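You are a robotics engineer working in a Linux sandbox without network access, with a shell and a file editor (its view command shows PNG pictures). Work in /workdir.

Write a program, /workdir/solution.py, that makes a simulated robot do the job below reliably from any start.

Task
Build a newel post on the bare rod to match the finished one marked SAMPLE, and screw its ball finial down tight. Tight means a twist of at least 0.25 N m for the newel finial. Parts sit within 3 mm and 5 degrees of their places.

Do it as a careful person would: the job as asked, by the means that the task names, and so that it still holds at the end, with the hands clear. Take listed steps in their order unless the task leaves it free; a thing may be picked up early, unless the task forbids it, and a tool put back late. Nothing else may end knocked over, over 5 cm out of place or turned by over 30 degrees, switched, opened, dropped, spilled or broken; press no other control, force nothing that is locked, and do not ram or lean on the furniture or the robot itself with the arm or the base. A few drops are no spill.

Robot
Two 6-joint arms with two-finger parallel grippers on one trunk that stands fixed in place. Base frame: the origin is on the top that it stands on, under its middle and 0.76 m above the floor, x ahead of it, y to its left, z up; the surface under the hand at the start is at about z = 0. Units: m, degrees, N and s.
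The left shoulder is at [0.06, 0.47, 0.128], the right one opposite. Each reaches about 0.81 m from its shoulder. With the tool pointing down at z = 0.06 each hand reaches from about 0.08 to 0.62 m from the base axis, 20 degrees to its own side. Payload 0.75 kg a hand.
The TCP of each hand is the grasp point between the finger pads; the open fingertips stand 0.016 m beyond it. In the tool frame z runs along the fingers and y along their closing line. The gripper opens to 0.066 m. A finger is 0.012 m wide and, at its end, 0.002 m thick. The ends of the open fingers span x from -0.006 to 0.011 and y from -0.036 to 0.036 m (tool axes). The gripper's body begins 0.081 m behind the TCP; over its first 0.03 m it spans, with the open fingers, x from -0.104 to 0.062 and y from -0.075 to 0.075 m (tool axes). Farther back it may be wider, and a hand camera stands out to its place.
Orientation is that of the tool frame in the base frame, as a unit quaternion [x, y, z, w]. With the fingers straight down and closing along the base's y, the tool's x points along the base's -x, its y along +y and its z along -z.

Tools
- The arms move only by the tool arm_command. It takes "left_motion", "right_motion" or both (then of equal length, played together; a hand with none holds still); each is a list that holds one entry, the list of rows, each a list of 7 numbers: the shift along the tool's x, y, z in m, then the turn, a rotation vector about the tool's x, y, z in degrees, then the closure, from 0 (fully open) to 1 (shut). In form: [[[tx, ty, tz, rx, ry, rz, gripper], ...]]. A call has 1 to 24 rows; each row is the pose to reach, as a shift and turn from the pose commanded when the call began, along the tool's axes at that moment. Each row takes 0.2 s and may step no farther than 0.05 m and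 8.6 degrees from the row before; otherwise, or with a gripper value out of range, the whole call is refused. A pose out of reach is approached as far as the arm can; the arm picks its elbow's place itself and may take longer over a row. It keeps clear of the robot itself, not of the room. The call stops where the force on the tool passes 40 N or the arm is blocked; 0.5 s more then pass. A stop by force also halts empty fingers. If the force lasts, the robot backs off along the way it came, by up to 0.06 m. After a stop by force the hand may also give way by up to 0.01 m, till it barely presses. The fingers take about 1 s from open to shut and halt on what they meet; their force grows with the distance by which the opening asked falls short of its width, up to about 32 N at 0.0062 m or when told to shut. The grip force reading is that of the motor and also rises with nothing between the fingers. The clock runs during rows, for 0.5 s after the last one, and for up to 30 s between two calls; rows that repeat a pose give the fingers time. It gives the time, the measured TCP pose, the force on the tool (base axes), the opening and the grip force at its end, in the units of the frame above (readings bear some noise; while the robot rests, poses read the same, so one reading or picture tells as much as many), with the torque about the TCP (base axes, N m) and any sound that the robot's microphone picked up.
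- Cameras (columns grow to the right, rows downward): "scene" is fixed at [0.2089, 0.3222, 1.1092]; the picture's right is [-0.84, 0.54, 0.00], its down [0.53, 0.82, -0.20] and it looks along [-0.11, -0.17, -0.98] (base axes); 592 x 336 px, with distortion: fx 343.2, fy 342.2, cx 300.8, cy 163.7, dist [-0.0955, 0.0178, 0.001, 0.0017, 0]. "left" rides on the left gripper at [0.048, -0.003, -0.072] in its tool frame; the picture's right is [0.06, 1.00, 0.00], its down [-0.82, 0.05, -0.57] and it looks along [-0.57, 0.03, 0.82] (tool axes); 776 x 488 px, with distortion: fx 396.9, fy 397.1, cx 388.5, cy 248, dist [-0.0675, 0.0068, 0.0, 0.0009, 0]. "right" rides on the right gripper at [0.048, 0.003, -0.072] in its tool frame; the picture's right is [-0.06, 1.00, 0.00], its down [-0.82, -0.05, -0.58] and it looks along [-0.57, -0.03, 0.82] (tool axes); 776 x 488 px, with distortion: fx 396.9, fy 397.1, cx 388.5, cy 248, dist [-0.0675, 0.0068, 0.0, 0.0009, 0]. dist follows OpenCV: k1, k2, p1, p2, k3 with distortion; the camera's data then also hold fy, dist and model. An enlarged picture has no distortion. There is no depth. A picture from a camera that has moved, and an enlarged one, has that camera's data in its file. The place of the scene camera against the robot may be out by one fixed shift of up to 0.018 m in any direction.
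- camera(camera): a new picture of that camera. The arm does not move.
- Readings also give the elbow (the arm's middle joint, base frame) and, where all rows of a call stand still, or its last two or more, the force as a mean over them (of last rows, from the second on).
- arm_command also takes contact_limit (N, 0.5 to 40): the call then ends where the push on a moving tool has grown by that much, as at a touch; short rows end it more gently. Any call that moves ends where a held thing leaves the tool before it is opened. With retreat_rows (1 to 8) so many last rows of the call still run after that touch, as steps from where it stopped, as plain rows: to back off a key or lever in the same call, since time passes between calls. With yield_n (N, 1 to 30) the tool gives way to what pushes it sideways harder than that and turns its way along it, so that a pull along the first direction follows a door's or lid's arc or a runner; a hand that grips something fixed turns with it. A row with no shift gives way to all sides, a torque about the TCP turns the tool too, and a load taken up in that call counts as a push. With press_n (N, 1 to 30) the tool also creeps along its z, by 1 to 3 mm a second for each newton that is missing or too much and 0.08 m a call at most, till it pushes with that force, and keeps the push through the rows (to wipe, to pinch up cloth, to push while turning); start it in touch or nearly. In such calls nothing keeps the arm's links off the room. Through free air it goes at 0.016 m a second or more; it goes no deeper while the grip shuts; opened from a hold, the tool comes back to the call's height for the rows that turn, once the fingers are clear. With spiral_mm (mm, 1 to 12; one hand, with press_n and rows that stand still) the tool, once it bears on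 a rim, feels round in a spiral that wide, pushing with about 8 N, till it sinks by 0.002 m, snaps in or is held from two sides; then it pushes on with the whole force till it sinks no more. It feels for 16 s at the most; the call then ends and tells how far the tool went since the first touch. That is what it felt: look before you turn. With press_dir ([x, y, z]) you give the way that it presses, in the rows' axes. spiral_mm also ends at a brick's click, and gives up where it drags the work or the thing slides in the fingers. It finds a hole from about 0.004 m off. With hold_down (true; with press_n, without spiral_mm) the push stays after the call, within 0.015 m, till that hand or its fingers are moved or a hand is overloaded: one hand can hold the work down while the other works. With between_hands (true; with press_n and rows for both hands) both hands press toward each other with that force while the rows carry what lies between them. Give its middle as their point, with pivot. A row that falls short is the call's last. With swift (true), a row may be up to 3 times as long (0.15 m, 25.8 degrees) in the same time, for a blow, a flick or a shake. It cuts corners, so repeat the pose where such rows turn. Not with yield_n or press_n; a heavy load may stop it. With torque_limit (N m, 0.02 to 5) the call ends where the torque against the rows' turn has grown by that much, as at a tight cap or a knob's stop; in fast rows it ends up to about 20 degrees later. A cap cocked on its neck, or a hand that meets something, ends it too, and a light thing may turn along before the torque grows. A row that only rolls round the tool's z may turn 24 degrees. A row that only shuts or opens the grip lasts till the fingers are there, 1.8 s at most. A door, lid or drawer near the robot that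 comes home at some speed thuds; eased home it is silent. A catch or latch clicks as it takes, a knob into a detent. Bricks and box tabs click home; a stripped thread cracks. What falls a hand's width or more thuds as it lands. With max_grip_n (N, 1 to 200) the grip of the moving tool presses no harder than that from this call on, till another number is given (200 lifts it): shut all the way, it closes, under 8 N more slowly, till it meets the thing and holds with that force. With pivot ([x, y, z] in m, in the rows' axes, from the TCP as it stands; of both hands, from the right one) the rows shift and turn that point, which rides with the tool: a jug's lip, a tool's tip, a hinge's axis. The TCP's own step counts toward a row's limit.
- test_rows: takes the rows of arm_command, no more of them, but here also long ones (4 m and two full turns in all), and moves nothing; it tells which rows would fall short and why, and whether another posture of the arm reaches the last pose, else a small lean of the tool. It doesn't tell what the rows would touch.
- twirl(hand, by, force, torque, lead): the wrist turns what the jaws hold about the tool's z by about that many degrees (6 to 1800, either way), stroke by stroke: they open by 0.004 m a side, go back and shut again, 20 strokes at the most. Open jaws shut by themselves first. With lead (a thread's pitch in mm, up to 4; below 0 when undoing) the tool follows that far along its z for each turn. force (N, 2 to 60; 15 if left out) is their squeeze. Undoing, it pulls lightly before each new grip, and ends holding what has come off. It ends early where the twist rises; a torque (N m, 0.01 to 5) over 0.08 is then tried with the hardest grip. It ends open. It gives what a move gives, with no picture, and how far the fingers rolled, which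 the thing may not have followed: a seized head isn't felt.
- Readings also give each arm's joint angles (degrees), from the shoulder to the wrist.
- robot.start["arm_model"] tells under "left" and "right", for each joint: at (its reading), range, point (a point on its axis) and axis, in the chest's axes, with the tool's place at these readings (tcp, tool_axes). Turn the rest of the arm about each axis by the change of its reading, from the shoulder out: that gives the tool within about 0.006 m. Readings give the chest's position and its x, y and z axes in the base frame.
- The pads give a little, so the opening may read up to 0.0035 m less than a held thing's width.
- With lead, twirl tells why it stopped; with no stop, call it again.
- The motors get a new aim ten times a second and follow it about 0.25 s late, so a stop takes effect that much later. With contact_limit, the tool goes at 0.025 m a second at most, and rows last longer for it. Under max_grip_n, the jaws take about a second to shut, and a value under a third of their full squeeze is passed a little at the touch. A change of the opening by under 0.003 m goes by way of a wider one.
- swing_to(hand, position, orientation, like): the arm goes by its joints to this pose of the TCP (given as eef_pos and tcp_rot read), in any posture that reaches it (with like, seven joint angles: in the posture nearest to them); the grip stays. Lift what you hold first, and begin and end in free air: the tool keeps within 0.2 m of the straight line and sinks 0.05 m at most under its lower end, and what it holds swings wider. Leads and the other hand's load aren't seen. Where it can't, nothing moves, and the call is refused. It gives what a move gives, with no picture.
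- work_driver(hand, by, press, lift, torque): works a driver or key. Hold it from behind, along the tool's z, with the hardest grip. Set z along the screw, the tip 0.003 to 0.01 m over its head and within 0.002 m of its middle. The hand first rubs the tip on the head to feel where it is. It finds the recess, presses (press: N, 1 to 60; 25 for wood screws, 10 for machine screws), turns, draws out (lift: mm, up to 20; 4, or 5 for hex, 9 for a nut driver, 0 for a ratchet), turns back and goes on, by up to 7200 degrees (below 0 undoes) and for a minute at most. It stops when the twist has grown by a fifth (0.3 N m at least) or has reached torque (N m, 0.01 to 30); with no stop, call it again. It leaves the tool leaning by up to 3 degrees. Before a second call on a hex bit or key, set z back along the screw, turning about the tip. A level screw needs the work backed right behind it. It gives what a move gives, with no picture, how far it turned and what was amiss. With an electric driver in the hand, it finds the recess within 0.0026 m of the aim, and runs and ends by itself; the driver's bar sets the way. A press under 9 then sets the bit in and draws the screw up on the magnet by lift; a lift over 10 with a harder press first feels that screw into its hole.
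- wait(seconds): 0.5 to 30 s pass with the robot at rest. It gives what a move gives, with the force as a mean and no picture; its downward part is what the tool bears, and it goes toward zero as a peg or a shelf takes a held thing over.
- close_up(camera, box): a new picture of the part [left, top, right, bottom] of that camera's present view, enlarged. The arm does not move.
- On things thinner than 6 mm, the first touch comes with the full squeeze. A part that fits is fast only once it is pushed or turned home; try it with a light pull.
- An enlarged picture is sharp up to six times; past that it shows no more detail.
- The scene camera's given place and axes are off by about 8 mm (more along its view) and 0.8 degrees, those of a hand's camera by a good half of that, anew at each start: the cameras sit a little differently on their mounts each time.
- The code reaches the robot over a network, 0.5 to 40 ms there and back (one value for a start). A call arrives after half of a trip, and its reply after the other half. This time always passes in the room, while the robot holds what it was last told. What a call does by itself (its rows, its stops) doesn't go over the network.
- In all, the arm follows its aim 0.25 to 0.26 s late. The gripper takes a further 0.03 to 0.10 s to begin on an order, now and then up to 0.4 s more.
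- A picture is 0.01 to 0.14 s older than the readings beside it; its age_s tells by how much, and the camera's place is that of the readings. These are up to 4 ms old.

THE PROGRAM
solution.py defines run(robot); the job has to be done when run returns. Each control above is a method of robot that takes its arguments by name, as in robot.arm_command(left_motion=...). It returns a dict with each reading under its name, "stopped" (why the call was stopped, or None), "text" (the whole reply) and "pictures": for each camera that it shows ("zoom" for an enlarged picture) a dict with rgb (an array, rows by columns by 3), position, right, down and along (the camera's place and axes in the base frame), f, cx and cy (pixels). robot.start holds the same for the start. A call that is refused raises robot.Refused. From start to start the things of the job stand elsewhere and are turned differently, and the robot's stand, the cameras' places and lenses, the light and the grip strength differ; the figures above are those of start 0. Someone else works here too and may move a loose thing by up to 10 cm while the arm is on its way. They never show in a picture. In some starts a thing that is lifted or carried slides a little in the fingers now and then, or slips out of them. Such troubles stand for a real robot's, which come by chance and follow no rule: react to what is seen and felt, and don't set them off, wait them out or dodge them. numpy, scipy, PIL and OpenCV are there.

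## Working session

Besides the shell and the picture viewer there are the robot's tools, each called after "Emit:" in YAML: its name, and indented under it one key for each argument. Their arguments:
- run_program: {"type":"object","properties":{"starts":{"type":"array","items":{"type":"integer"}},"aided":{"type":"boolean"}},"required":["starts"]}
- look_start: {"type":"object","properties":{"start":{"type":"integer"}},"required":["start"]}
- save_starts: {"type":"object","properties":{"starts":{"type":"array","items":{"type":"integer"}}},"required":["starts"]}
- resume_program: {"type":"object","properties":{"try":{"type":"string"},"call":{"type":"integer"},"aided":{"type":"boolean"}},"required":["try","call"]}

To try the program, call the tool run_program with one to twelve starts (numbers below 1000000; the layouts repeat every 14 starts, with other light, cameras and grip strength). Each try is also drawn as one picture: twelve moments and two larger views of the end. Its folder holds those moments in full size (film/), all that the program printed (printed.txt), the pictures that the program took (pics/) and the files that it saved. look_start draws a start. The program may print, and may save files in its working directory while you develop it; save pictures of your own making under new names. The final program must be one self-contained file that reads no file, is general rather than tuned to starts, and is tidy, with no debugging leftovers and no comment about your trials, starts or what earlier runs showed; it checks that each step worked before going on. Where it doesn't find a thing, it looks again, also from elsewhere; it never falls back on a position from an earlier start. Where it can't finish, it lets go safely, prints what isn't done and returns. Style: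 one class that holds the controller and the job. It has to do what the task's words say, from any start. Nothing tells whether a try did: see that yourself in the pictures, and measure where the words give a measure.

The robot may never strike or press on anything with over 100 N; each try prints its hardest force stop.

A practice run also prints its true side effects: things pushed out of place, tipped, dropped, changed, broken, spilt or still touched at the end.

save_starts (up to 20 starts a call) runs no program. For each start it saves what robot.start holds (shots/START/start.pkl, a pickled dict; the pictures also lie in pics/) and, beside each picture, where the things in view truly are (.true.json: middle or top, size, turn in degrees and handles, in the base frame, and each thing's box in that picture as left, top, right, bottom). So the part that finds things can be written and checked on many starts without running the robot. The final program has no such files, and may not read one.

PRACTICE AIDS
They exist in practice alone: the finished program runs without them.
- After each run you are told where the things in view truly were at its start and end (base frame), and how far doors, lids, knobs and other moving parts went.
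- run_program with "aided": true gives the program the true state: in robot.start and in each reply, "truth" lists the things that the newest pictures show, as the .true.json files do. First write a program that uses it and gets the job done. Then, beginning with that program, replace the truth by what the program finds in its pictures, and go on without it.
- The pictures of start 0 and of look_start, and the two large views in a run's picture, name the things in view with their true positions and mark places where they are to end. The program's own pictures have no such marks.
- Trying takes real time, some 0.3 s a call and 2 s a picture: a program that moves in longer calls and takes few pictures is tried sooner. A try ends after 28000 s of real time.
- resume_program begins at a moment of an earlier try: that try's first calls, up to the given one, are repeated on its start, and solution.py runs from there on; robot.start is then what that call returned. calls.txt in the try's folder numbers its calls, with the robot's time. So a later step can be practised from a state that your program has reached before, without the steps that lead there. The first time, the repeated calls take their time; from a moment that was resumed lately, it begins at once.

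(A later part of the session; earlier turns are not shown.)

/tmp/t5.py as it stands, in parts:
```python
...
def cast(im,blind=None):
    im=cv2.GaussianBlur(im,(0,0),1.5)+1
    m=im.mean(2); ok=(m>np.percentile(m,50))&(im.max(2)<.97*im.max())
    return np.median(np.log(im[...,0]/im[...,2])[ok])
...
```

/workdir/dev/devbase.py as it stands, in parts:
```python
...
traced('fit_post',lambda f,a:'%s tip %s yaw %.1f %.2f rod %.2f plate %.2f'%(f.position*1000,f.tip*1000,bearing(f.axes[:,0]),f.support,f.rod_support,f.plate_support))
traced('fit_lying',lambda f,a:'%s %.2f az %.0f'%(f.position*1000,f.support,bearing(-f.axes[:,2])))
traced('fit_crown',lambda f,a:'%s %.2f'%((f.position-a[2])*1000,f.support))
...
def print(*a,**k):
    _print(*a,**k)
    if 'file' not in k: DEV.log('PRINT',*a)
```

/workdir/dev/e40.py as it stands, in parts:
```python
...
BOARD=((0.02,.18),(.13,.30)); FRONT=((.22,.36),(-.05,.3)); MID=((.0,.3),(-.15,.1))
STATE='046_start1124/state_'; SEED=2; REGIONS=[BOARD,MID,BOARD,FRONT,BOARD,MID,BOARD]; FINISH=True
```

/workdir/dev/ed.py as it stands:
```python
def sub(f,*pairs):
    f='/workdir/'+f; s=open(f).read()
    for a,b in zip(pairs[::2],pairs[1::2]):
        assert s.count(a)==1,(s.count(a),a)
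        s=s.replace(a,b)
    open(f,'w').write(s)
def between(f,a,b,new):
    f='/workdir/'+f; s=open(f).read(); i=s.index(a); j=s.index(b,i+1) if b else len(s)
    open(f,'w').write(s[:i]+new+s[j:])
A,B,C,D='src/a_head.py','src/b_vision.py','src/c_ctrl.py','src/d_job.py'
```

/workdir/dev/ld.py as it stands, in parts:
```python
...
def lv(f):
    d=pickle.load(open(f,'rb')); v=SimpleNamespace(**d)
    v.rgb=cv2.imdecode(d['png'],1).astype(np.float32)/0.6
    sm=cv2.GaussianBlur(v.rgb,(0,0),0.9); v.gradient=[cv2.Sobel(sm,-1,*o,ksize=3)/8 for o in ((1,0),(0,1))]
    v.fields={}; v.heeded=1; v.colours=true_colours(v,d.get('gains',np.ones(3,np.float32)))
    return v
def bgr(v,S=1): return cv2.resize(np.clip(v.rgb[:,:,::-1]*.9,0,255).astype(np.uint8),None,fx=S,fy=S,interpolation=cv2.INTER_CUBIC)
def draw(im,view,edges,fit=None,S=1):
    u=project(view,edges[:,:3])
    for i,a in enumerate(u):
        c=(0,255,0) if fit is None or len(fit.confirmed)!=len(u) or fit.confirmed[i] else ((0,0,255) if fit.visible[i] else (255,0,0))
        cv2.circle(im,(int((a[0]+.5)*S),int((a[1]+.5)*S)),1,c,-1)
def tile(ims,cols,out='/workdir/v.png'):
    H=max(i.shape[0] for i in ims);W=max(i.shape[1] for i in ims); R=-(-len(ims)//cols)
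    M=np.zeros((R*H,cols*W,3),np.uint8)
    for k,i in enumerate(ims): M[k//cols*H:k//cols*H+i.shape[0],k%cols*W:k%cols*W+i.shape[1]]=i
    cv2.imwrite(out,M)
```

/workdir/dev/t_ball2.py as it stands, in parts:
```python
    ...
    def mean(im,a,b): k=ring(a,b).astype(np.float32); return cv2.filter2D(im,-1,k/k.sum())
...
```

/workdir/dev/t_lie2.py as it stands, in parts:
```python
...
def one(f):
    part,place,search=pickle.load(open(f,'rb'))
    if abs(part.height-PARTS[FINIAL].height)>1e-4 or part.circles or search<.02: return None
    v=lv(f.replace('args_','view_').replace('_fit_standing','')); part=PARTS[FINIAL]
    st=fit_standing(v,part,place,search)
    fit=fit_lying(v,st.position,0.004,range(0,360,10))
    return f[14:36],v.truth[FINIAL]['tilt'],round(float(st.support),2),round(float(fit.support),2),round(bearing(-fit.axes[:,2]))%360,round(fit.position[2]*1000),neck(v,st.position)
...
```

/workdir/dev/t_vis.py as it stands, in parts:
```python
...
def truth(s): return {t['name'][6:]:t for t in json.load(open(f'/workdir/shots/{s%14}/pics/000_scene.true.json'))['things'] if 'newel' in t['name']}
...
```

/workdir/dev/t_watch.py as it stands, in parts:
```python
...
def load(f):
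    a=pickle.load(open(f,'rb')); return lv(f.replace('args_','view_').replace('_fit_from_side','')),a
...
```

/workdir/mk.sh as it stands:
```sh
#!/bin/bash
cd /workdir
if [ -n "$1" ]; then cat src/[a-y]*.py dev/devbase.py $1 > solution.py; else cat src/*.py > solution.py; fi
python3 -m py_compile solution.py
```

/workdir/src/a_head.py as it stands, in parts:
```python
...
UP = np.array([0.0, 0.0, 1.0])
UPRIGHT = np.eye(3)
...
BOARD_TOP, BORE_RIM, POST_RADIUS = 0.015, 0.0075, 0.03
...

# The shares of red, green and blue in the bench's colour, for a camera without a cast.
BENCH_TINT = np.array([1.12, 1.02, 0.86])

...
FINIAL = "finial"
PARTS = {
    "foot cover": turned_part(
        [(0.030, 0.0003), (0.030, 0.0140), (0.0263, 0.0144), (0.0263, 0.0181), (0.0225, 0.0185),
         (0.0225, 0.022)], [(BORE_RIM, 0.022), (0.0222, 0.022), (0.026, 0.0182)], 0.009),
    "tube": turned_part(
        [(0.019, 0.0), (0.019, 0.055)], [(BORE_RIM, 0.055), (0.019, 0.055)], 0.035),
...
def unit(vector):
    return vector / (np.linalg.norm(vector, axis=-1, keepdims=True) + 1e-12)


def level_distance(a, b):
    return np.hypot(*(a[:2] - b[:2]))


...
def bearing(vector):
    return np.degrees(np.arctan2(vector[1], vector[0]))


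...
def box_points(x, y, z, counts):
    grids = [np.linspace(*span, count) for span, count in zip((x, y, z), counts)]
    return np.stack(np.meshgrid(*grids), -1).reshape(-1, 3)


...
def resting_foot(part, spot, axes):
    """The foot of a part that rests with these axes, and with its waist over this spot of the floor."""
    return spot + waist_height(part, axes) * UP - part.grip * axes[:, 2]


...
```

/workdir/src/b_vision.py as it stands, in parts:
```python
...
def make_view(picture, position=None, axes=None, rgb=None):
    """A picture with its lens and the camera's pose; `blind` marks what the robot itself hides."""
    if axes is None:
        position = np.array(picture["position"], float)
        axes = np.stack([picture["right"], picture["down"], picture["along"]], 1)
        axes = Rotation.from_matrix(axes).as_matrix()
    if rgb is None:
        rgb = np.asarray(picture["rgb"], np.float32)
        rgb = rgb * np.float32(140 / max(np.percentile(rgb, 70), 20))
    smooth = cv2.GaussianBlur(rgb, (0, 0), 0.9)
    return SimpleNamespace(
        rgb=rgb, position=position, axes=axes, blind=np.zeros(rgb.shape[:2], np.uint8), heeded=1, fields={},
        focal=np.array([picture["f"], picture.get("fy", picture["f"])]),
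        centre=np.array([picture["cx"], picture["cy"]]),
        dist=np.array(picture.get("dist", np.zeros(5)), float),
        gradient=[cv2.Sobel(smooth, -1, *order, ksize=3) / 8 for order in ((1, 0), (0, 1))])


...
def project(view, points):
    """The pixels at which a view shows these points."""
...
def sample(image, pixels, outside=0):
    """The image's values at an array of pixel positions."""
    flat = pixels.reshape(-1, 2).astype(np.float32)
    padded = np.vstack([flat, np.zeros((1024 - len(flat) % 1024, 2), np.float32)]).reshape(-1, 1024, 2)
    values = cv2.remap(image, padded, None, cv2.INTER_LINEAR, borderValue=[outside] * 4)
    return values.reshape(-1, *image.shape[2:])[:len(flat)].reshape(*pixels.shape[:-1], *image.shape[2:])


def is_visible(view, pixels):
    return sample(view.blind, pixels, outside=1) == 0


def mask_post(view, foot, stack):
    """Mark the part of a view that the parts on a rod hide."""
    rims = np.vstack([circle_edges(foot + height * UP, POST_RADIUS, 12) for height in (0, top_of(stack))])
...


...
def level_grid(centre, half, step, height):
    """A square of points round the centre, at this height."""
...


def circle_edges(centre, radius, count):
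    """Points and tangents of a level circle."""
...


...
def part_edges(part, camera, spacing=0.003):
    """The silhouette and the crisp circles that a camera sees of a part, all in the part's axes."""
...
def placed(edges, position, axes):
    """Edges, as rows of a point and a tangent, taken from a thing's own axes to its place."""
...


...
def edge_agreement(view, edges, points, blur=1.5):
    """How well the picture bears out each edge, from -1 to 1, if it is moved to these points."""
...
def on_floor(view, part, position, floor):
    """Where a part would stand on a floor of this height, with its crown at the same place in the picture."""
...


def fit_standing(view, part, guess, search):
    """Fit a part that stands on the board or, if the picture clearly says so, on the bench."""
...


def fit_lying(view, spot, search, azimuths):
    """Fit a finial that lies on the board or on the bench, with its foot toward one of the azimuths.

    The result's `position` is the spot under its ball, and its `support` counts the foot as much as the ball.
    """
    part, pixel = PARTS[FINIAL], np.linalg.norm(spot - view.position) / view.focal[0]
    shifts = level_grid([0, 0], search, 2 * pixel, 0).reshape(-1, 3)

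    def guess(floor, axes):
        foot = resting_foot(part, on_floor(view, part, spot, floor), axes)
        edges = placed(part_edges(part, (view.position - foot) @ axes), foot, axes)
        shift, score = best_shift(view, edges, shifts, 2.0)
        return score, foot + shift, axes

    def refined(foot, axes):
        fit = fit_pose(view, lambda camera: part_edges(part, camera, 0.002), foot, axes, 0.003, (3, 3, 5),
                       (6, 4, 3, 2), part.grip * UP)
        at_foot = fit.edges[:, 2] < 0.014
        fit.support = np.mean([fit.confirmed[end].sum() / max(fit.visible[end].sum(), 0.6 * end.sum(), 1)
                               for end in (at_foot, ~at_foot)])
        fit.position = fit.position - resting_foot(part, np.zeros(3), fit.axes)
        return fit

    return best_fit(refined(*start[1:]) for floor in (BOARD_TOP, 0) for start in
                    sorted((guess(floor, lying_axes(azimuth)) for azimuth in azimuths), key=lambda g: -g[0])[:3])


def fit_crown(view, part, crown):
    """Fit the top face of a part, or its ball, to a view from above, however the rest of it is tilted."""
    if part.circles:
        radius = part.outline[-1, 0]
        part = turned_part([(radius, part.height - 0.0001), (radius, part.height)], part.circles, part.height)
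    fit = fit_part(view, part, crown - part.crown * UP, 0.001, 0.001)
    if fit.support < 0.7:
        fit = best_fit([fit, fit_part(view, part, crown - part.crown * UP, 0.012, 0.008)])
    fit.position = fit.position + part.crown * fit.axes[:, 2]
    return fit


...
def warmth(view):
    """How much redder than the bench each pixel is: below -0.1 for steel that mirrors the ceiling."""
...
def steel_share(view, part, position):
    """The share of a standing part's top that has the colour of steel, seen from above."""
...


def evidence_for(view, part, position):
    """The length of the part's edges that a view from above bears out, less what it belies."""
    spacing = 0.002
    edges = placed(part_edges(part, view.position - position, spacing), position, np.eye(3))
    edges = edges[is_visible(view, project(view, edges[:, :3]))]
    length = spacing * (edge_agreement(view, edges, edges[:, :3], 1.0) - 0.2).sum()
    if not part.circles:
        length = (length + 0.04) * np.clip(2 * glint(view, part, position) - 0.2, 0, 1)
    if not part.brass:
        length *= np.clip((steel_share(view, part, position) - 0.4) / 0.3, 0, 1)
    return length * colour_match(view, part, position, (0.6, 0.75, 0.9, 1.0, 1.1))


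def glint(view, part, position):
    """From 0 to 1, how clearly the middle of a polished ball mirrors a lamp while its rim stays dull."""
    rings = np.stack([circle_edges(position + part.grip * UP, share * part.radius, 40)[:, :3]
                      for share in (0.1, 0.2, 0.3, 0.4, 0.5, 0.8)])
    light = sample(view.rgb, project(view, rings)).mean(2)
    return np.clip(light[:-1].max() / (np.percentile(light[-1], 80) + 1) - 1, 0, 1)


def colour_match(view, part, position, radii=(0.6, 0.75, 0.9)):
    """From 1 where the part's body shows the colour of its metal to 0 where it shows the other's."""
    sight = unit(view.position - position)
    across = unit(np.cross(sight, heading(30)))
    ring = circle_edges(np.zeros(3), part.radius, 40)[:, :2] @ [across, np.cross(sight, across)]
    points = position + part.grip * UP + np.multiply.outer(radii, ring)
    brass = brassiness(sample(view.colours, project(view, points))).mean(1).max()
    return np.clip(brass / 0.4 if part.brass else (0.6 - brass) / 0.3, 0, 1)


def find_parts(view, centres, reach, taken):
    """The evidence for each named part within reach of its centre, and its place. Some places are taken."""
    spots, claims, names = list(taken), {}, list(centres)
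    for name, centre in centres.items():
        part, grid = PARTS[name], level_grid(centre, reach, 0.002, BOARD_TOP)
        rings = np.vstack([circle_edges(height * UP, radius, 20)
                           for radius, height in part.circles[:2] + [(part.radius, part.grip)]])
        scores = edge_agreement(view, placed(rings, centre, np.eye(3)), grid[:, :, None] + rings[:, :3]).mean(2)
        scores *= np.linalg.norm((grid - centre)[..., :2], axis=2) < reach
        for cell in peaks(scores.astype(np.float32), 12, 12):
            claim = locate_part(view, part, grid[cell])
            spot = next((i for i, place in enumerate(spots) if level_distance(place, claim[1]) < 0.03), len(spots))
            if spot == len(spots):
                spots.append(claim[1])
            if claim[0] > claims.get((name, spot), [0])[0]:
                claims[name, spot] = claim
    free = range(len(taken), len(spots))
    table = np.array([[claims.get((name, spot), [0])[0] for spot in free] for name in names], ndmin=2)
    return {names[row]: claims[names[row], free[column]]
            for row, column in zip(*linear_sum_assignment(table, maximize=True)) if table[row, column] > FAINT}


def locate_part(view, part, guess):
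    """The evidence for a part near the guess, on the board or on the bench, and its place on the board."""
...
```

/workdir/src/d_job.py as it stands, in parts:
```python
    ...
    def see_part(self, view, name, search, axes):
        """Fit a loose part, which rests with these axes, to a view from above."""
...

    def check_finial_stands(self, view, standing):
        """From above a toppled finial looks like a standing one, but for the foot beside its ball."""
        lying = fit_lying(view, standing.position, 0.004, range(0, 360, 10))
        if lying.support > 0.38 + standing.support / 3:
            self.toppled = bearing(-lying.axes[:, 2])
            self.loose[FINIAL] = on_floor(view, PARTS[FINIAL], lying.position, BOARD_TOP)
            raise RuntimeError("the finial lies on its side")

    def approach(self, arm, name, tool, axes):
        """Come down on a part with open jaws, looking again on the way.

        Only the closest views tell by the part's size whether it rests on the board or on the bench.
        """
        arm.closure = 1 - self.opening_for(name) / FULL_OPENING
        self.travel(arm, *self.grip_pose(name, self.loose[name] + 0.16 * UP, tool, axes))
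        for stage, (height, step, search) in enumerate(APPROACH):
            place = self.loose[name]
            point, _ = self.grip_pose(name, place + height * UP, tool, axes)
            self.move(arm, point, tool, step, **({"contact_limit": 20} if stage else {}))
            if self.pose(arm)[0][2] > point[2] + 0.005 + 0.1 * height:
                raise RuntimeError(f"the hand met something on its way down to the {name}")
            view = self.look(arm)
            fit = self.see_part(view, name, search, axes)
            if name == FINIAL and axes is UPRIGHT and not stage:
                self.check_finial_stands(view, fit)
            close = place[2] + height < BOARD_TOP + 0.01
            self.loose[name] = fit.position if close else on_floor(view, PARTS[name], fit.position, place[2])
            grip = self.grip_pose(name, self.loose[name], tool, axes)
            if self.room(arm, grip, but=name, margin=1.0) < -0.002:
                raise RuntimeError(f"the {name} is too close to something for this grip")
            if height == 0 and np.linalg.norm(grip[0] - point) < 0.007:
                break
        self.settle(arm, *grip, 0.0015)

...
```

View /workdir/v.png

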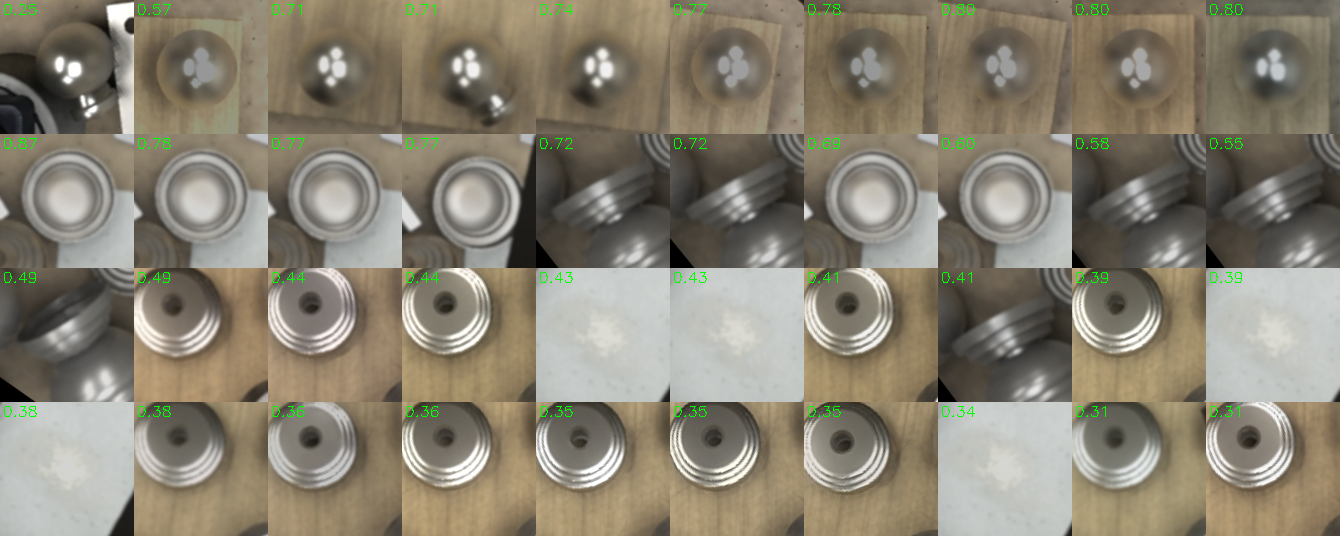

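```bash
cd /workdir && cp src/b_vision.py /tmp/b_old.py && python3 - <<'E'
exec(open('/workdir/dev/ed.py').read())
between(B,"def evidence_for(","def colour_match(",'''def evidence_for(view, part, position):
    """The length of the part's edges that a view from above bears out, less what it belies.

    The finial's outline is too faint for that, so its glint stands in for it.
    """
    if not part.circles:
        return 0.1 * min(glint(view, part, level_grid(position, 0.006, 0.002, position[2])).max(), 1)
    spacing = 0.002
    edges = placed(part_edges(part, view.position - position, spacing), position, np.eye(3))
    edges = edges[is_visible(view, project(view, edges[:, :3]))]
    length = spacing * (edge_agreement(view, edges, edges[:, :3], 1.0) - 0.2).sum()
    if not part.brass:
        length *= np.clip((steel_share(view, part, position) - 0.4) / 0.3, 0, 1)
    return length * colour_match(view, part, position, (0.6, 0.75, 0.9, 1.0, 1.1))


def glint(view, part, positions):
    """About 1 at those positions where a polished ball mirrors the lamps amid an even, dull ring of steel."""
    def rings(image, *shares):
        offsets = np.vstack([circle_edges(np.zeros(3), share * part.radius, 16)[:, :3] for share in shares])
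        return sample(image, project(view, mirrors[..., None, :] + offsets))

    middles = positions + part.grip * UP
    mirrors = middles + part.radius * unit(unit(view.position - middles) + UP)
    light = cv2.GaussianBlur(view.rgb.mean(2), (0, 0), 1.2) * (view.blind == 0)
    core, rim = rings(light, 0.1, 0.22).mean(-1), rings(light, 0.6, 0.75)
    steel = np.clip(-rings(warmth(view), 0.4).mean(-1) / 0.09, 0, 1)
    dull = np.exp(-((rim.mean(-1) - 0.72 * BRIGHTNESS) / (0.32 * BRIGHTNESS)) ** 2)
    return (core - rim.max(-1)) / (np.ptp(rim, axis=-1) + 20) * steel * dull


''')
sub(B,'''        rings = np.vstack([circle_edges(height * UP, radius, 20)
                           for radius, height in part.circles[:2] + [(part.radius, part.grip)]])
        scores = edge_agreement(view, placed(rings, centre, np.eye(3)), grid[:, :, None] + rings[:, :3]).mean(2)
''','''        if part.circles:
            rings = np.vstack([circle_edges(height * UP, radius, 20)
                               for radius, height in part.circles[:2] + [(part.radius, part.grip)]])
            scores = edge_agreement(view, placed(rings, centre, np.eye(3)), grid[:, :, None] + rings[:, :3]).mean(2)
        else:
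            scores = glint(view, part, grid)
''','np.float32(140 / max','np.float32(BRIGHTNESS / max')
sub(A,'''# The shares of red, green and blue in the bench's colour, for a camera without a cast.
BENCH_TINT = np.array([1.12, 1.02, 0.86])''','''# The level that a picture's lit bench is brought to, and its shares of red, green and blue without a colour cast.
BRIGHTNESS, BENCH_TINT = 140, np.array([1.12, 1.02, 0.86])''')
E
cat > dev/t_ball4.py <<'E'
exec(open('/workdir/dev/ld.py').read())
if sys.argv[1]=='old': exec(open('/tmp/b_old.py').read())
from multiprocessing import Pool
part=PARTS[FINIAL]
def one(f):
    v=lv(f); t=v.truth.get(FINIAL)
    if t is None or t['centre'][2]>.06: return None
    tp=np.array([*t['centre'][:2],BOARD_TOP])
    pl=v.truth['foot plate']['centre']; mask_post(v,np.array([*pl[:2],0]),v.stack); mask_post(v,np.array([.13,-.31,0]),list(PARTS))
    centre=v.position+v.axes[:,2]*(BOARD_TOP-v.position[2])/v.axes[2,2]
    vis=is_visible(v,project(v,circle_edges(tp+part.grip*UP,.028,12)[:,:3])).all() and level_distance(tp,centre)<.2
    r=find_parts(v,{FINIAL:centre},.22,[]).get(FINIAL); w=find_parts(v,{FINIAL:centre},.22,[tp]).get(FINIAL)
    return f,vis,t['tilt'],r and (r[0],level_distance(r[1],tp)),w,locate_part(v,part,r[1])[0] if r else 0
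fs=sorted({r[0] for r in pickle.load(open('/workdir/dev/ball_cands.pkl','rb'))})
R=[r for r in Pool(2).map(one,fs,4) if r]; V=[r for r in R if r[1]]
ok=[r for r in V if r[3] and r[3][1]<.025]
print(len(V),'found',len(ok),'ev',np.percentile([r[3][0] for r in ok],[0,2,10,50])*1000,'recheck',np.percentile([r[5] for r in ok],[0,2,10,50])*1000,'err',np.percentile([r[3][1] for r in ok if r[2]<20],[50,90,98,100])*1000)
print('missed',[(r[0][14:36],r[2]) for r in V if r not in ok][:12])
W=sorted([(round(r[4][0]*1000),r[0][14:36],np.round(r[4][1][:2]*1000).astype(int).tolist()) for r in R if r[4]])[::-1]; print('false',len(W),W[:8])
E
export OMP_NUM_THREADS=1; time python3 dev/t_ball4.py new; time python3 dev/t_ball4.py old
```

```text
180 found 180 ev [ 70.6  83.5 100.  100. ] recheck [ 69.9  84.5 100.  100. ] err [ 4.8  8.8 12.1 13.3]
missed []
false 6 [(77, '048_start1124/view_418', [310, 518]), (76, '048_start1124/view_398', [309, 517]), (71, '048_start1124/view_436', [310, 518]), (67, '048_start1124/view_458', [311, 519]), (59, '048_start1124/view_386', [301, 517]), (51, '048_start1124/view_446', [313, 523])]
180 found 167 ev [50.3 51.3 56.  77.8] recheck [49.7 51.3 56.3 77.8] err [ 4.8  8.8 12.1 13.3]
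missed [('035_start229/view_311_', 0), ('036_start238/view_030_', 0), ('046_start1060/view_473', 85), ('047_start1124/view_339', 76), ('047_start1124/view_394', 76), ('047_start1124/view_396', 76), ('047_start1124/view_452', 76), ('047_start1124/view_454', 76), ('047_start1124/view_511', 76), ('048_start1124/view_339', 76), ('048_start1124/view_341', 76), ('048_start1124/view_343', 76)]
false 28 [(127, '048_start1124/view_386', [431, 437]), (111, '048_start1124/view_446', [444, 450]), (111, '048_start1124/view_418', [442, 449]), (108, '048_start1124/view_398', [442, 447]), (106, '048_start1124/view_458', [442, 448]), (105, '048_start1124/view_436', [442, 449]), (73, '036_start237/view_030_', [30, 289]), (72, '036_start237/view_086_', [30, 290])]
real	4m30.149s
user	7m41.534s
sys	0m58.432s

real	2m4.914s
user	3m41.294s
sys	0m18.685s
```

```bash
cd /workdir && ./mk.sh dev/e40.py; awk 'length>120' src/*.py
```

```text
(no output)
```

Emit:
resume_program:
  try: "046_start1124"
  call: 313
  aided: true

```text
start 1124: the program ran to its end; ended at 970 s after 295 calls; force stops 0; side effects: none; picture: runs/049_start1124/film.png
truly, at the start (base frame, m): newel foot plate middle [0.132, -0.032, 0.118], turned -88.0 degrees; newel foot cover middle [0.095, 0.136, 0.026], turned -83.0 degrees; newel tube middle [0.143, 0.303, 0.043], turned -83.0 degrees; newel collar middle [0.014, 0.286, 0.023], turned -83.0 degrees; newel urn middle [0.154, 0.219, 0.045], turned -83.0 degrees; newel bead middle [0.07, 0.228, 0.038], turned -83.0 degrees; newel neck ring middle [0.015, 0.166, 0.023], turned -83.0 degrees; newel finial middle [0.175, 0.136, 0.045], turned -83.0 degrees; gear wheel middle [0.512, -0.521, 0.04], turned -90.0 degrees; cement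 flake middle [0.394, -0.38, 0.002], turned 29.0 degrees; cement flake middle [0.458, -0.39, 0.002], turned 71.0 degrees; cement flake middle [0.448, -0.354, 0.002], turned 48.0 degrees; cement flake middle [0.482, -0.376, 0.002], turned -57.0 degrees; stained base cover middle [0.394, 0.487, 0.014], turned -32.0 degrees; glass clip middle [0.381, 0.454, 0.01], turned -35.0 degrees; end cap middle [0.444, 0.441, 0.009], turned 0.0 degrees
truly, at the end (base frame, m): newel foot plate middle [0.132, -0.032, 0.118], turned -88.0 degrees; newel foot cover middle [0.133, -0.032, 0.021], turned 133.0 degrees; newel tube middle [0.132, -0.032, 0.06], turned -89.0 degrees; newel collar middle [0.132, -0.032, 0.095], turned 117.0 degrees; newel urn middle [0.133, -0.032, 0.133], turned -104.0 degrees; newel bead middle [0.132, -0.032, 0.186], turned -79.0 degrees; newel neck ring middle [0.132, -0.032, 0.217], turned -89.0 degrees; newel finial middle [0.283, 0.243, 0.022], turned -63.0 degrees; clamp nut middle [0.34, 0.317, 0.03], turned -6.0 degrees; stone chip middle [0.266, 0.266, 0.004], turned 70.0 degrees; stone chip middle [0.29, 0.278, 0.005], turned -32.0 degrees; gate clamp middle [0.348, 0.286, 0.014], turned 176.0 degrees; gate clamp middle [0.374, 0.335, 0.026], turned -6.0 degrees; stone chip middle [0.291, 0.323, 0.006], turned -1.0 degrees; sheet offcut middle [0.252, 0.302, 0.001], turned -90.0 degrees; clamp nut middle [0.383, 0.306, 0.016], turned 176.0 degrees
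Setback: the finial lies on its side.
Setback: the finial lies on its side.
Setback: the finial isn't where it was.
Setback: the finial isn't where it was.
Setback: the finial lies on its side.
Setback: the finial isn't where it was.
Setback: the finial isn't where it was.
Setback: the finial isn't where it was.
Setback: the finial isn't where it was.
Setback: the finial isn't where it was.
Setback: the finial isn't where it was.
Setback: the finial isn't where it was.
Setback: the finial isn't where it was.
CRASH RuntimeError("the finial couldn't be put on the rod")
real 666
```

```bash
cd /workdir && grep "fit_\|PRINT\|TRUTH\|TOPPLE\|RIGHT\|MOVED\|LOOSE\|PLAN" runs/049_start1124/dev.log | cut -c1-130 | sed -n 7,100p; python3 - <<'E'
exec(open('/workdir/dev/ld.py').read())
ims=[]
for f in sorted(glob.glob('/workdir/runs/049_start1124/args_*fit_standing.pkl')):
    part,place,search=pickle.load(open(f,'rb'))
    if search<.02: continue
    v=lv(f.replace('args_','view_').replace('_fit_standing','')); part=PARTS[FINIAL]
    st=fit_standing(v,part,place,search)
    c=project(v,place+.02*UP).astype(int).clip(130,[646,358])
    im=bgr(v); draw(im,v,placed(st.edges,st.position,st.axes),st); im=np.ascontiguousarray(im[c[1]-130:c[1]+130,c[0]-130:c[0]+130]); cv2.putText(im,f.split('args_')[1][:3]+' %.2f'%st.support,(2,14),0,.5,(0,255,0)); ims.append(im)
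tile(ims[:18],6)
E
```

```text
324 fit_standing [177.7 136.7  13.8] 0.83 col 1.0
331 TRUTH ('finial', [0.17, 0.137, 0.183], 0, -83.0)
331 TOPPLE [ 61.9 180.7  15. ] 293
338 MOVED finial [0.06, 0.175, 0.037] -> [0.121, 0.184, 0.037] tilt 76 yaw -176.0
339 TRUTH ('finial', [0.121, 0.184, 0.037], 76, -176.0)
341 LOOSE {'finial': ([128, 192, 15], 10)}
341 PLAN finial rod az -136 grip -115 44 room 19.9
344 fit_standing [126.9 191.5   4.1] 0.89 col 1.0
344 fit_lying [127.  191.6  14.2] 0.73 az -103
344 PRINT Setback: the finial lies on its side.
348 RIGHTING foot -103 left grip -103 35 stand [161.  222.8  15. ] upright down 0 -41 jaw tilt -0 0.3s
352 fit_lying [126.6 190.9  15.3] 0.64 az -104
354 fit_lying [125.7 190.4  14.5] 0.67 az -104
356 fit_lying [125.2 190.   14.1] 0.68 az -102
358 fit_lying [125.2 190.   14.1] 0.67 az -102
371 LOOSE {'finial': ([161, 223, 15], 1)}
371 PLAN finial rod az -136 grip -130 44 room 36.5
374 fit_standing [167.8 224.7  -3.8] 0.69 col 1.0
374 fit_lying [167.7 224.9   8.5] 0.50 az -43
376 fit_standing [165.  226.1  13.3] 0.66 col 1.0
378 fit_standing [164.5 225.5  13. ] 0.67 col 1.0
380 fit_standing [164.4 225.3  13. ] 0.79 col 1.0
385 TRUTH ('finial', [0.156, 0.225, 0.184], 1, -37.0)
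385 TOPPLE [254.8  11.1   0. ] 183
393 TRUTH ('finial', [0.247, 0.005, 0.022], 76, 92.0)
396 LOOSE {'finial': ([261, 10, 15], 15)}
396 PLAN finial rod az -136 grip -120 44 room 36.5
399 fit_standing [256.2   6.1  -3.1] 0.56 col 1.0
399 fit_lying [256.3   6.1  -1.6] 0.74 az -180
399 PRINT Setback: the finial lies on its side.
403 RIGHTING foot -180 left grip -160 44 stand [161.  222.8  15. ] upright down 5 -33 jaw tilt -19 0.5s
406 fit_lying [257.4   5.   -1.6] 0.66 az 179
408 fit_lying [256.5   4.9  -3.1] 0.64 az 180
410 fit_lying [256.3   5.   -3.1] 0.65 az 179
412 fit_lying [256.1   5.1  -3. ] 0.78 az 180
414 fit_lying [255.4   4.7  -3.5] 0.82 az 180
427 LOOSE {'finial': ([161, 223, 15], 3)}
427 PLAN finial rod az -136 grip -140 44 room 36.5
430 fit_standing [164.3 225.2  -1.9] 0.67 col 1.0
430 fit_lying [164.3 225.2   9.1] 0.53 az -42
432 fit_standing [162.5 226.5  12.9] 0.72 col 1.0
434 fit_standing [162.3 226.2  13.3] 0.75 col 1.0
436 fit_standing [162. 226.  13.] 0.81 col 1.0
441 TRUTH ('finial', [0.153, 0.227, 0.187], 1, -79.0)
441 TOPPLE [102.7 230.9  15. ] 310
448 TRUTH ('finial', [0.11, 0.231, 0.037], 76, -154.0)
450 LOOSE {'finial': ([112, 238, 15], 7)}
450 PLAN finial rod az -136 grip -130 44 room 14.0
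453 fit_standing [116.9 236.2  17.1] 0.51 col 1.0
453 fit_lying [113.4 240.7  15.3] 0.50 az -60
455 fit_standing [116.7 236.1  19.8] 0.54 col 1.0
457 fit_standing [110.2 236.8   1.8] 0.64 col 1.0
459 fit_standing [109.9 236.8   1.5] 0.85 col 1.0
460 MOVED finial [0.11, 0.231, 0.037] -> [0.111, 0.241, 0.038] tilt 90 yaw -167.0
461 fit_standing [113.1 242.8  13.4] 0.42 col 1.0
461 PRINT Setback: the finial isn't where it was.
465 LOOSE {'finial': ([116, 250, 15], 10)}
465 PLAN finial rod az -136 grip -135 44 room 22.1
468 fit_standing [116.9 255.8  11.2] 0.47 col 1.0
468 fit_lying [114.4 248.5  -5.3] 0.53 az -87
470 fit_standing [113.5 253.8  12.6] 0.54 col 1.0
472 fit_standing [113.6 250.7   1.6] 0.51 col 1.0
474 fit_standing [112.3 249.5   1.1] 0.71 col 1.0
475 MOVED finial [0.11, 0.242, 0.038] -> [0.111, 0.235, 0.037] tilt 76 yaw 175.0
476 fit_standing [113.2 250.1  16. ] 0.35 col 1.0
476 PRINT Setback: the finial isn't where it was.
480 LOOSE {'finial': ([119, 249, 15], 16)}
480 PLAN finial rod az -136 grip -135 44 room 24.6
483 fit_standing [114.7 245.7  18.7] 0.54 col 1.0
483 fit_lying [115.7 240.5   1.5] 0.66 az -82
483 PRINT Setback: the finial lies on its side.
487 RIGHTING foot -82 left grip -112 25 stand [149.5 306.8  15. ] upright down -173 -53 jaw tilt 29 3.9s
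491 fit_lying [115.  241.5  16.5] 0.59 az -82
493 fit_lying [113.9 241.3  14. ] 0.71 az -79
495 fit_lying [113.2 240.7  13.9] 0.81 az -79
497 fit_lying [113.3 240.4  14.4] 0.62 az -82
508 LOOSE {'finial': ([150, 307, 15], 4)}
508 PLAN finial rod az -136 grip -155 44 room 36.5
511 fit_standing [154.8 313.1  14.1] 0.77 col 1.0
511 fit_lying [152.2 315.    5.4] 0.54 az 3
513 fit_standing [154.  312.9  11.6] 0.61 col 1.0
515 fit_standing [153.7 313.   12.9] 0.65 col 1.0
517 fit_standing [153.2 312.5  12.7] 0.68 col 1.0
522 TRUTH ('finial', [0.147, 0.31, 0.185], 0, 56.0)
522 TOPPLE [281.3 262.3   0. ] 221
529 MOVED finial [0.278, 0.25, 0.022] -> [0.283, 0.243, 0.022] tilt 76 yaw -63.0
530 TRUTH ('finial', [0.283, 0.243, 0.022], 76, -63.0)
533 LOOSE {'finial': ([293, 258, 15], 17)}
533 PLAN finial rod az -136 grip -75 44 room 31.1
536 fit_standing [285.  255.7  18. ] 0.52 col 1.0
536 fit_lying [290.  252.9  -1.7] 0.46 az -134
538 fit_standing [288.4 250.3  14.8] 0.40 col 1.0
538 PRINT Setback: the finial isn't where it was.
542 LOOSE {'finial': ([294, 253, 15], 14)}
```

View /workdir/v.png

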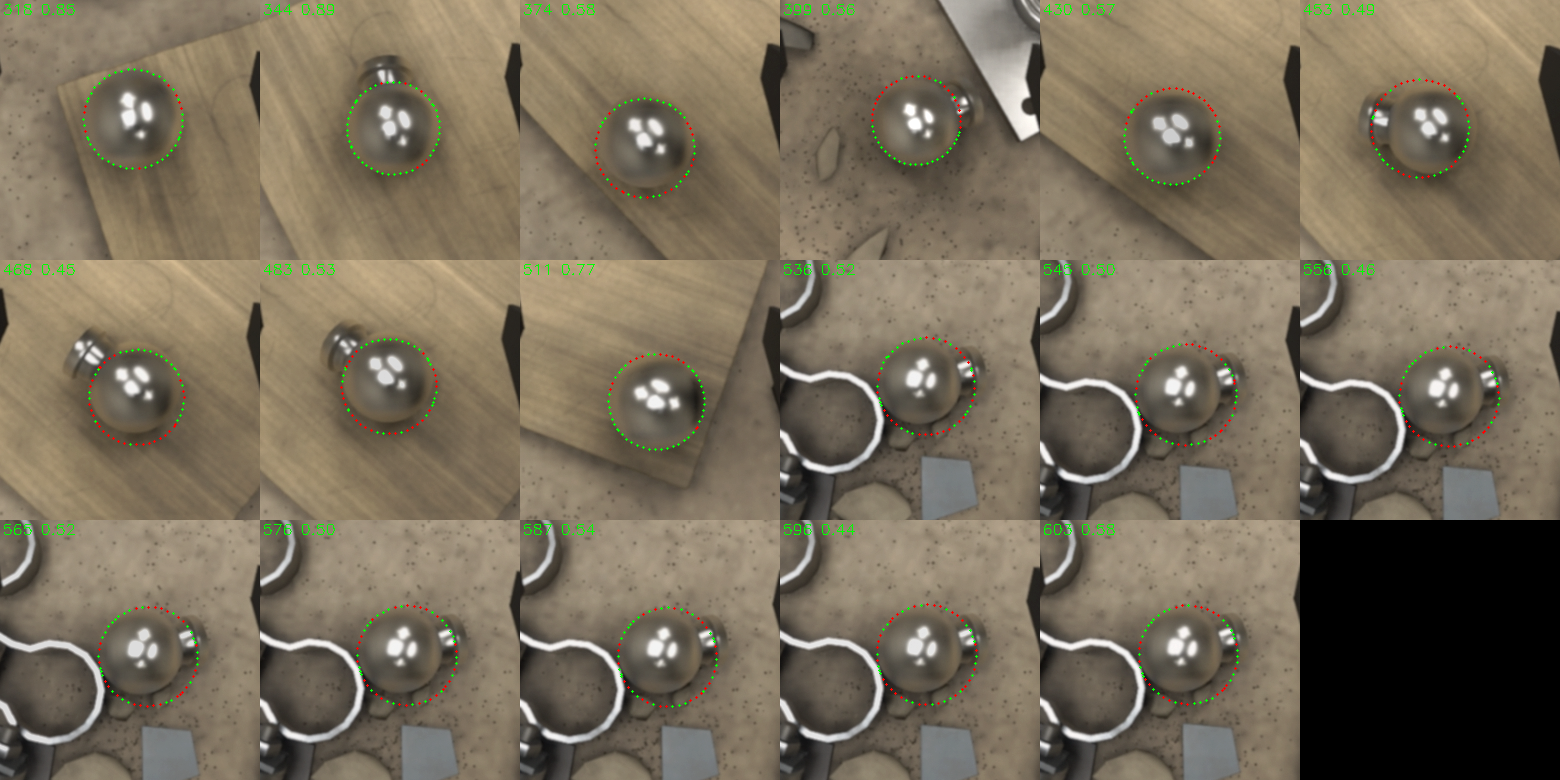

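```bash
cd /workdir && python3 - <<'E'
exec(open('/workdir/dev/ed.py').read())
sub(B,'''    shifts = level_grid([0, 0], search, 2 * pixel, 0).reshape(-1, 3)

    def guess(''','''    if search > 0.01:
        places = level_grid(spot, search, 0.001, spot[2]).reshape(-1, 3)
        spot = places[glint(view, part, places).argmax()]
    shifts = level_grid([0, 0], 0.005, 2 * pixel, 0).reshape(-1, 3)

    def guess(''')
E
cat > dev/t_lie2.py <<'E'
exec(open('/workdir/dev/ld.py').read())
from multiprocessing import Pool
def neck(v,fit):
    part=PARTS[FINIAL]; foot=resting_foot(part,fit.position,fit.axes)
    def patch(axes):
        o=resting_foot(part,fit.position,axes); up=unit(unit(v.position-o)+UP); up=unit(up-axes[:,2]*(up@axes[:,2])); side=np.cross(up,axes[:,2])
        pts=np.array([o+h*axes[:,2]+.013*(np.cos(a)*up+np.sin(a)*side) for h in np.linspace(.003,.011,5) for a in np.radians(np.linspace(-40,40,9))])
        return np.ptp(sample(v.rgb,project(v,pts)).mean(1))/BRIGHTNESS
    return round(float(patch(fit.axes)),2)
def one(f):
    part,place,search=pickle.load(open(f,'rb'))
    if abs(part.height-PARTS[FINIAL].height)>1e-4 or part.circles or search<.02: return None
    v=lv(f.replace('args_','view_').replace('_fit_standing','')); part=PARTS[FINIAL]
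    st=fit_standing(v,part,place,search)
    fit=fit_lying(v,place,search,range(0,360,10))
    return f[14:36],v.truth[FINIAL]['tilt'],round(float(st.support),2),round(float(fit.support),2),round(bearing(-fit.axes[:,2]))%360,round(fit.position[2]*1000),neck(v,fit),round(1000*level_distance(fit.position,np.array(v.truth[FINIAL]['centre'])))
fs=[f for r in sys.argv[1:] for f in sorted(glob.glob(f'/workdir/runs/{r}*/args_*fit_standing.pkl'))]
R=[r for r in Pool(2).map(one,fs,8) if r and r[-1]<50]
for r in R:
    if r[1]>30: print(*r)
N=[r for r in R if r[1]<=30]; print(len(N))
for key in (lambda r:r[2]/3-r[3],lambda r:-r[6]): print(); [print(*r) for r in sorted(N,key=key)[:5]]
E
time OMP_NUM_THREADS=1 python3 dev/t_lie2.py 03 046 047 048 049
```

```text
046_start1060/args_361 76 0.71 0.74 141 14 1.5 8
046_start1060/args_384 76 0.78 0.73 148 15 1.32 9
046_start1060/args_402 76 0.83 0.77 140 14 1.4 9
046_start1060/args_421 76 0.75 0.78 145 14 1.47 9
046_start1060/args_481 84 0.62 0.74 70 1 2.12 5
046_start1117/args_343 76 0.85 0.84 165 14 0.96 19
047_start1124/args_344 76 0.58 0.68 51 13 1.55 3
047_start1124/args_401 76 0.73 0.66 153 14 1.38 10
047_start1124/args_459 76 0.83 0.78 206 13 1.49 11
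047_start1124/args_518 76 0.79 0.83 195 14 1.67 12
048_start1124/args_346 76 0.69 0.69 270 14 1.31 10
049_start1124/args_344 76 0.89 0.72 258 14 1.25 10
049_start1124/args_399 76 0.56 0.74 180 -2 1.41 9
049_start1124/args_453 76 0.49 0.5 301 -2 1.34 6
049_start1124/args_468 92 0.45 0.55 261 15 1.34 9
049_start1124/args_483 76 0.53 0.65 280 13 1.3 9
049_start1124/args_536 76 0.52 0.58 211 -3 1.51 10
049_start1124/args_545 76 0.5 0.57 210 -2 1.54 11
049_start1124/args_556 76 0.46 0.58 211 -3 1.53 10
049_start1124/args_565 76 0.52 0.54 216 -2 1.42 13
049_start1124/args_576 76 0.5 0.61 211 -3 1.52 10
049_start1124/args_587 76 0.54 0.59 210 -2 1.55 10
049_start1124/args_596 76 0.44 0.56 210 -3 1.51 10
049_start1124/args_603 76 0.58 0.6 211 -3 1.54 10
78

034_start309/args_365_ 0 0.85 0.62 222 -6 0.29 3
034_start219/args_368_ 0 0.94 0.63 346 4 0.35 14
031_start207/args_386_ 0 0.85 0.6 1 9 0.21 9
049_start1124/args_374 0 0.58 0.5 30 -5 0.22 3
036_start244/args_315_ 0 0.81 0.56 208 6 0.22 5

030_start105/args_335_ 0 0.77 0.54 328 5 0.44 4
035_start222/args_328_ 0 0.87 0.47 323 14 0.42 4
032_start210/args_340_ 0 0.88 0.52 347 5 0.37 4
034_start220/args_368_ 0 0.83 0.53 322 6 0.37 6
034_start219/args_368_ 0 0.94 0.63 346 4 0.35 14
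real	1m5.813s
user	2m1.757s
sys	0m3.584s
```

```bash
cd /workdir && python3 - <<'E'
exec(open('/workdir/dev/ed.py').read())
sub(B,'''def fit_crown(''','''def neck_glint(view, fit):
    """How strongly light and dark alternate where the polished neck of a finial that is fitted as lying would be."""
    neck = box_points((0.012, 0.012), (-0.008, 0.008), (0.003, 0.011), (1, 9, 5))
    pixels = project(view, neck @ fit.axes.T + resting_foot(PARTS[FINIAL], fit.position, fit.axes))
    return np.ptp(sample(view.rgb, pixels).mean(1)) / BRIGHTNESS * is_visible(view, pixels).all()


def fit_crown(''')
between(D,"    def check_finial_stands(","    def approach(",'''    def check_finial_stands(self, view, search):
        """From above a toppled finial looks like a standing one, but for the neck beside its ball."""
        fit = fit_lying(view, self.loose[FINIAL], search, range(0, 360, 10))
        if fit.support > 0.45 and neck_glint(view, fit) > 0.7:
            self.toppled = bearing(-fit.axes[:, 2])
            self.loose[FINIAL] = on_floor(view, PARTS[FINIAL], fit.position, BOARD_TOP)
            raise RuntimeError("the finial lies on its side")

''')
sub(D,'''            fit = self.see_part(view, name, search, axes)
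            if name == FINIAL and axes is UPRIGHT and not stage:
                self.check_finial_stands(view, fit)
''','''            if name == FINIAL and axes is UPRIGHT and not stage:
                self.check_finial_stands(view, search)
            fit = self.see_part(view, name, search, axes)
''')
sub('dev/t_lie2.py','neck(v,fit),round(1000','round(float(neck_glint(v,fit)),2),round(1000')
sub('dev/devbase.py',"""'%s %.2f az %.0f'%(f.position*1000,f.support,bearing""","""'%s %.2f neck %.2f az %.0f'%(f.position*1000,f.support,neck_glint(a[0],f),bearing""")
sub('dev/e40.py',"SEED=2; REGIONS=[BOARD,MID,BOARD,FRONT,BOARD,MID,BOARD]","SEED=3; REGIONS=[BOARD,MID,BOARD,MID,BOARD,MID,BOARD,BOARD]")
E
OMP_NUM_THREADS=1 python3 dev/t_lie2.py 03 046 047 048 049 | awk '{print $2,$4,$7}' | tr '\n' '|'; ./mk.sh dev/e40.py; awk 'length>120' src/*.py
```

```text
76 0.74 1.45|76 0.73 1.32|76 0.77 1.36|76 0.78 1.44|84 0.74 2.12|76 0.84 0.93|76 0.68 1.52|76 0.66 1.39|76 0.78 1.5|76 0.83 1.67|76 0.69 1.31|76 0.72 1.3|76 0.74 1.58|76 0.5 1.37|92 0.55 1.19|76 0.65 1.2|76 0.58 1.56|76 0.57 1.6|76 0.58 1.6|76 0.54 1.43|76 0.61 1.58|76 0.59 1.59|76 0.56 1.54|76 0.6 1.58|  |  |0 0.62 0.29|0 0.63 0.36|0 0.6 0.25|0 0.5 0.22|0 0.56 0.21|  |0 0.54 0.45|0 0.47 0.4|0 0.53 0.39|0 0.52 0.37|0 0.55 0.37|
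```

Emit:
resume_program:
  try: "046_start1124"
  call: 313
  aided: true

```text
start 1124: the program ran to its end; ended at 1308 s after 477 calls; force stops 0; side effects: none; picture: runs/050_start1124/film.png
truly, at the start (base frame, m): newel foot plate middle [0.132, -0.032, 0.118], turned -88.0 degrees; newel foot cover middle [0.095, 0.136, 0.026], turned -83.0 degrees; newel tube middle [0.143, 0.303, 0.043], turned -83.0 degrees; newel collar middle [0.014, 0.286, 0.023], turned -83.0 degrees; newel urn middle [0.154, 0.219, 0.045], turned -83.0 degrees; newel bead middle [0.07, 0.228, 0.038], turned -83.0 degrees; newel neck ring middle [0.015, 0.166, 0.023], turned -83.0 degrees; newel finial middle [0.175, 0.136, 0.045], turned -83.0 degrees; gear wheel middle [0.512, -0.521, 0.04], turned -90.0 degrees; cement flake middle [0.394, -0.38, 0.002], turned 29.0 degrees; cement flake middle [0.458, -0.39, 0.002], turned 71.0 degrees; cement flake middle [0.448, -0.354, 0.002], turned 48.0 degrees; cement flake middle [0.482, -0.376, 0.002], turned -57.0 degrees; stained base cover middle [0.394, 0.487, 0.014], turned -32.0 degrees; glass clip middle [0.381, 0.454, 0.01], turned -35.0 degrees; end cap middle [0.444, 0.441, 0.009], turned 0.0 degrees
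truly, at the end (base frame, m): newel foot plate middle [0.132, -0.032, 0.118], turned -88.0 degrees; newel foot cover middle [0.133, -0.032, 0.021], turned 133.0 degrees; newel tube middle [0.132, -0.032, 0.06], turned -89.0 degrees; newel collar middle [0.132, -0.032, 0.095], turned 117.0 degrees; newel urn middle [0.133, -0.032, 0.133], turned -104.0 degrees; newel bead middle [0.132, -0.032, 0.186], turned -79.0 degrees; newel neck ring middle [0.132, -0.032, 0.217], turned -89.0 degrees; newel finial middle [0.212, -0.136, 0.029], turned 173.0 degrees; finished sample post middle [0.114, -0.326, 0.143], turned -97.0 degrees; angle iron middle [0.3, -0.162, 0.018], turned 171.0 degrees; stone chip middle [0.31, -0.123, 0.008], turned -58.0 degrees; stone chip middle [0.311, -0.096, 0.007], turned -28.0 degrees; scrap plate middle [0.296, -0.242, 0.002], turned -90.0 degrees; stone chip middle [0.318, -0.068, 0.004], turned -17.0 degrees; stone chip middle [0.349, -0.123, 0.005], turned -80.0 degrees; ball finial middle [0.317, 0.55, 0.034], turned 151.0 degrees
Setback: the finial lies on its side.
Setback: the finial lies on its side.
Setback: the finial isn't where it was.
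Setback: the finial lies on its side.
Setback: the finial lies on its side.
Setback: the finial lies on its side.
Setback: the finial lies on its side.
Setback: the finial isn't where it was.
Setback: the finial isn't where it was.
Setback: the finial isn't where it was.
Setback: the finial isn't where it was.
Setback: the finial isn't where it was.
Setback: the finial isn't where it was.
Setback: the finial isn't where it was.
Setback: the finial isn't where it was.
CRASH RuntimeError("the finial couldn't be put on the rod")
real 1050
```

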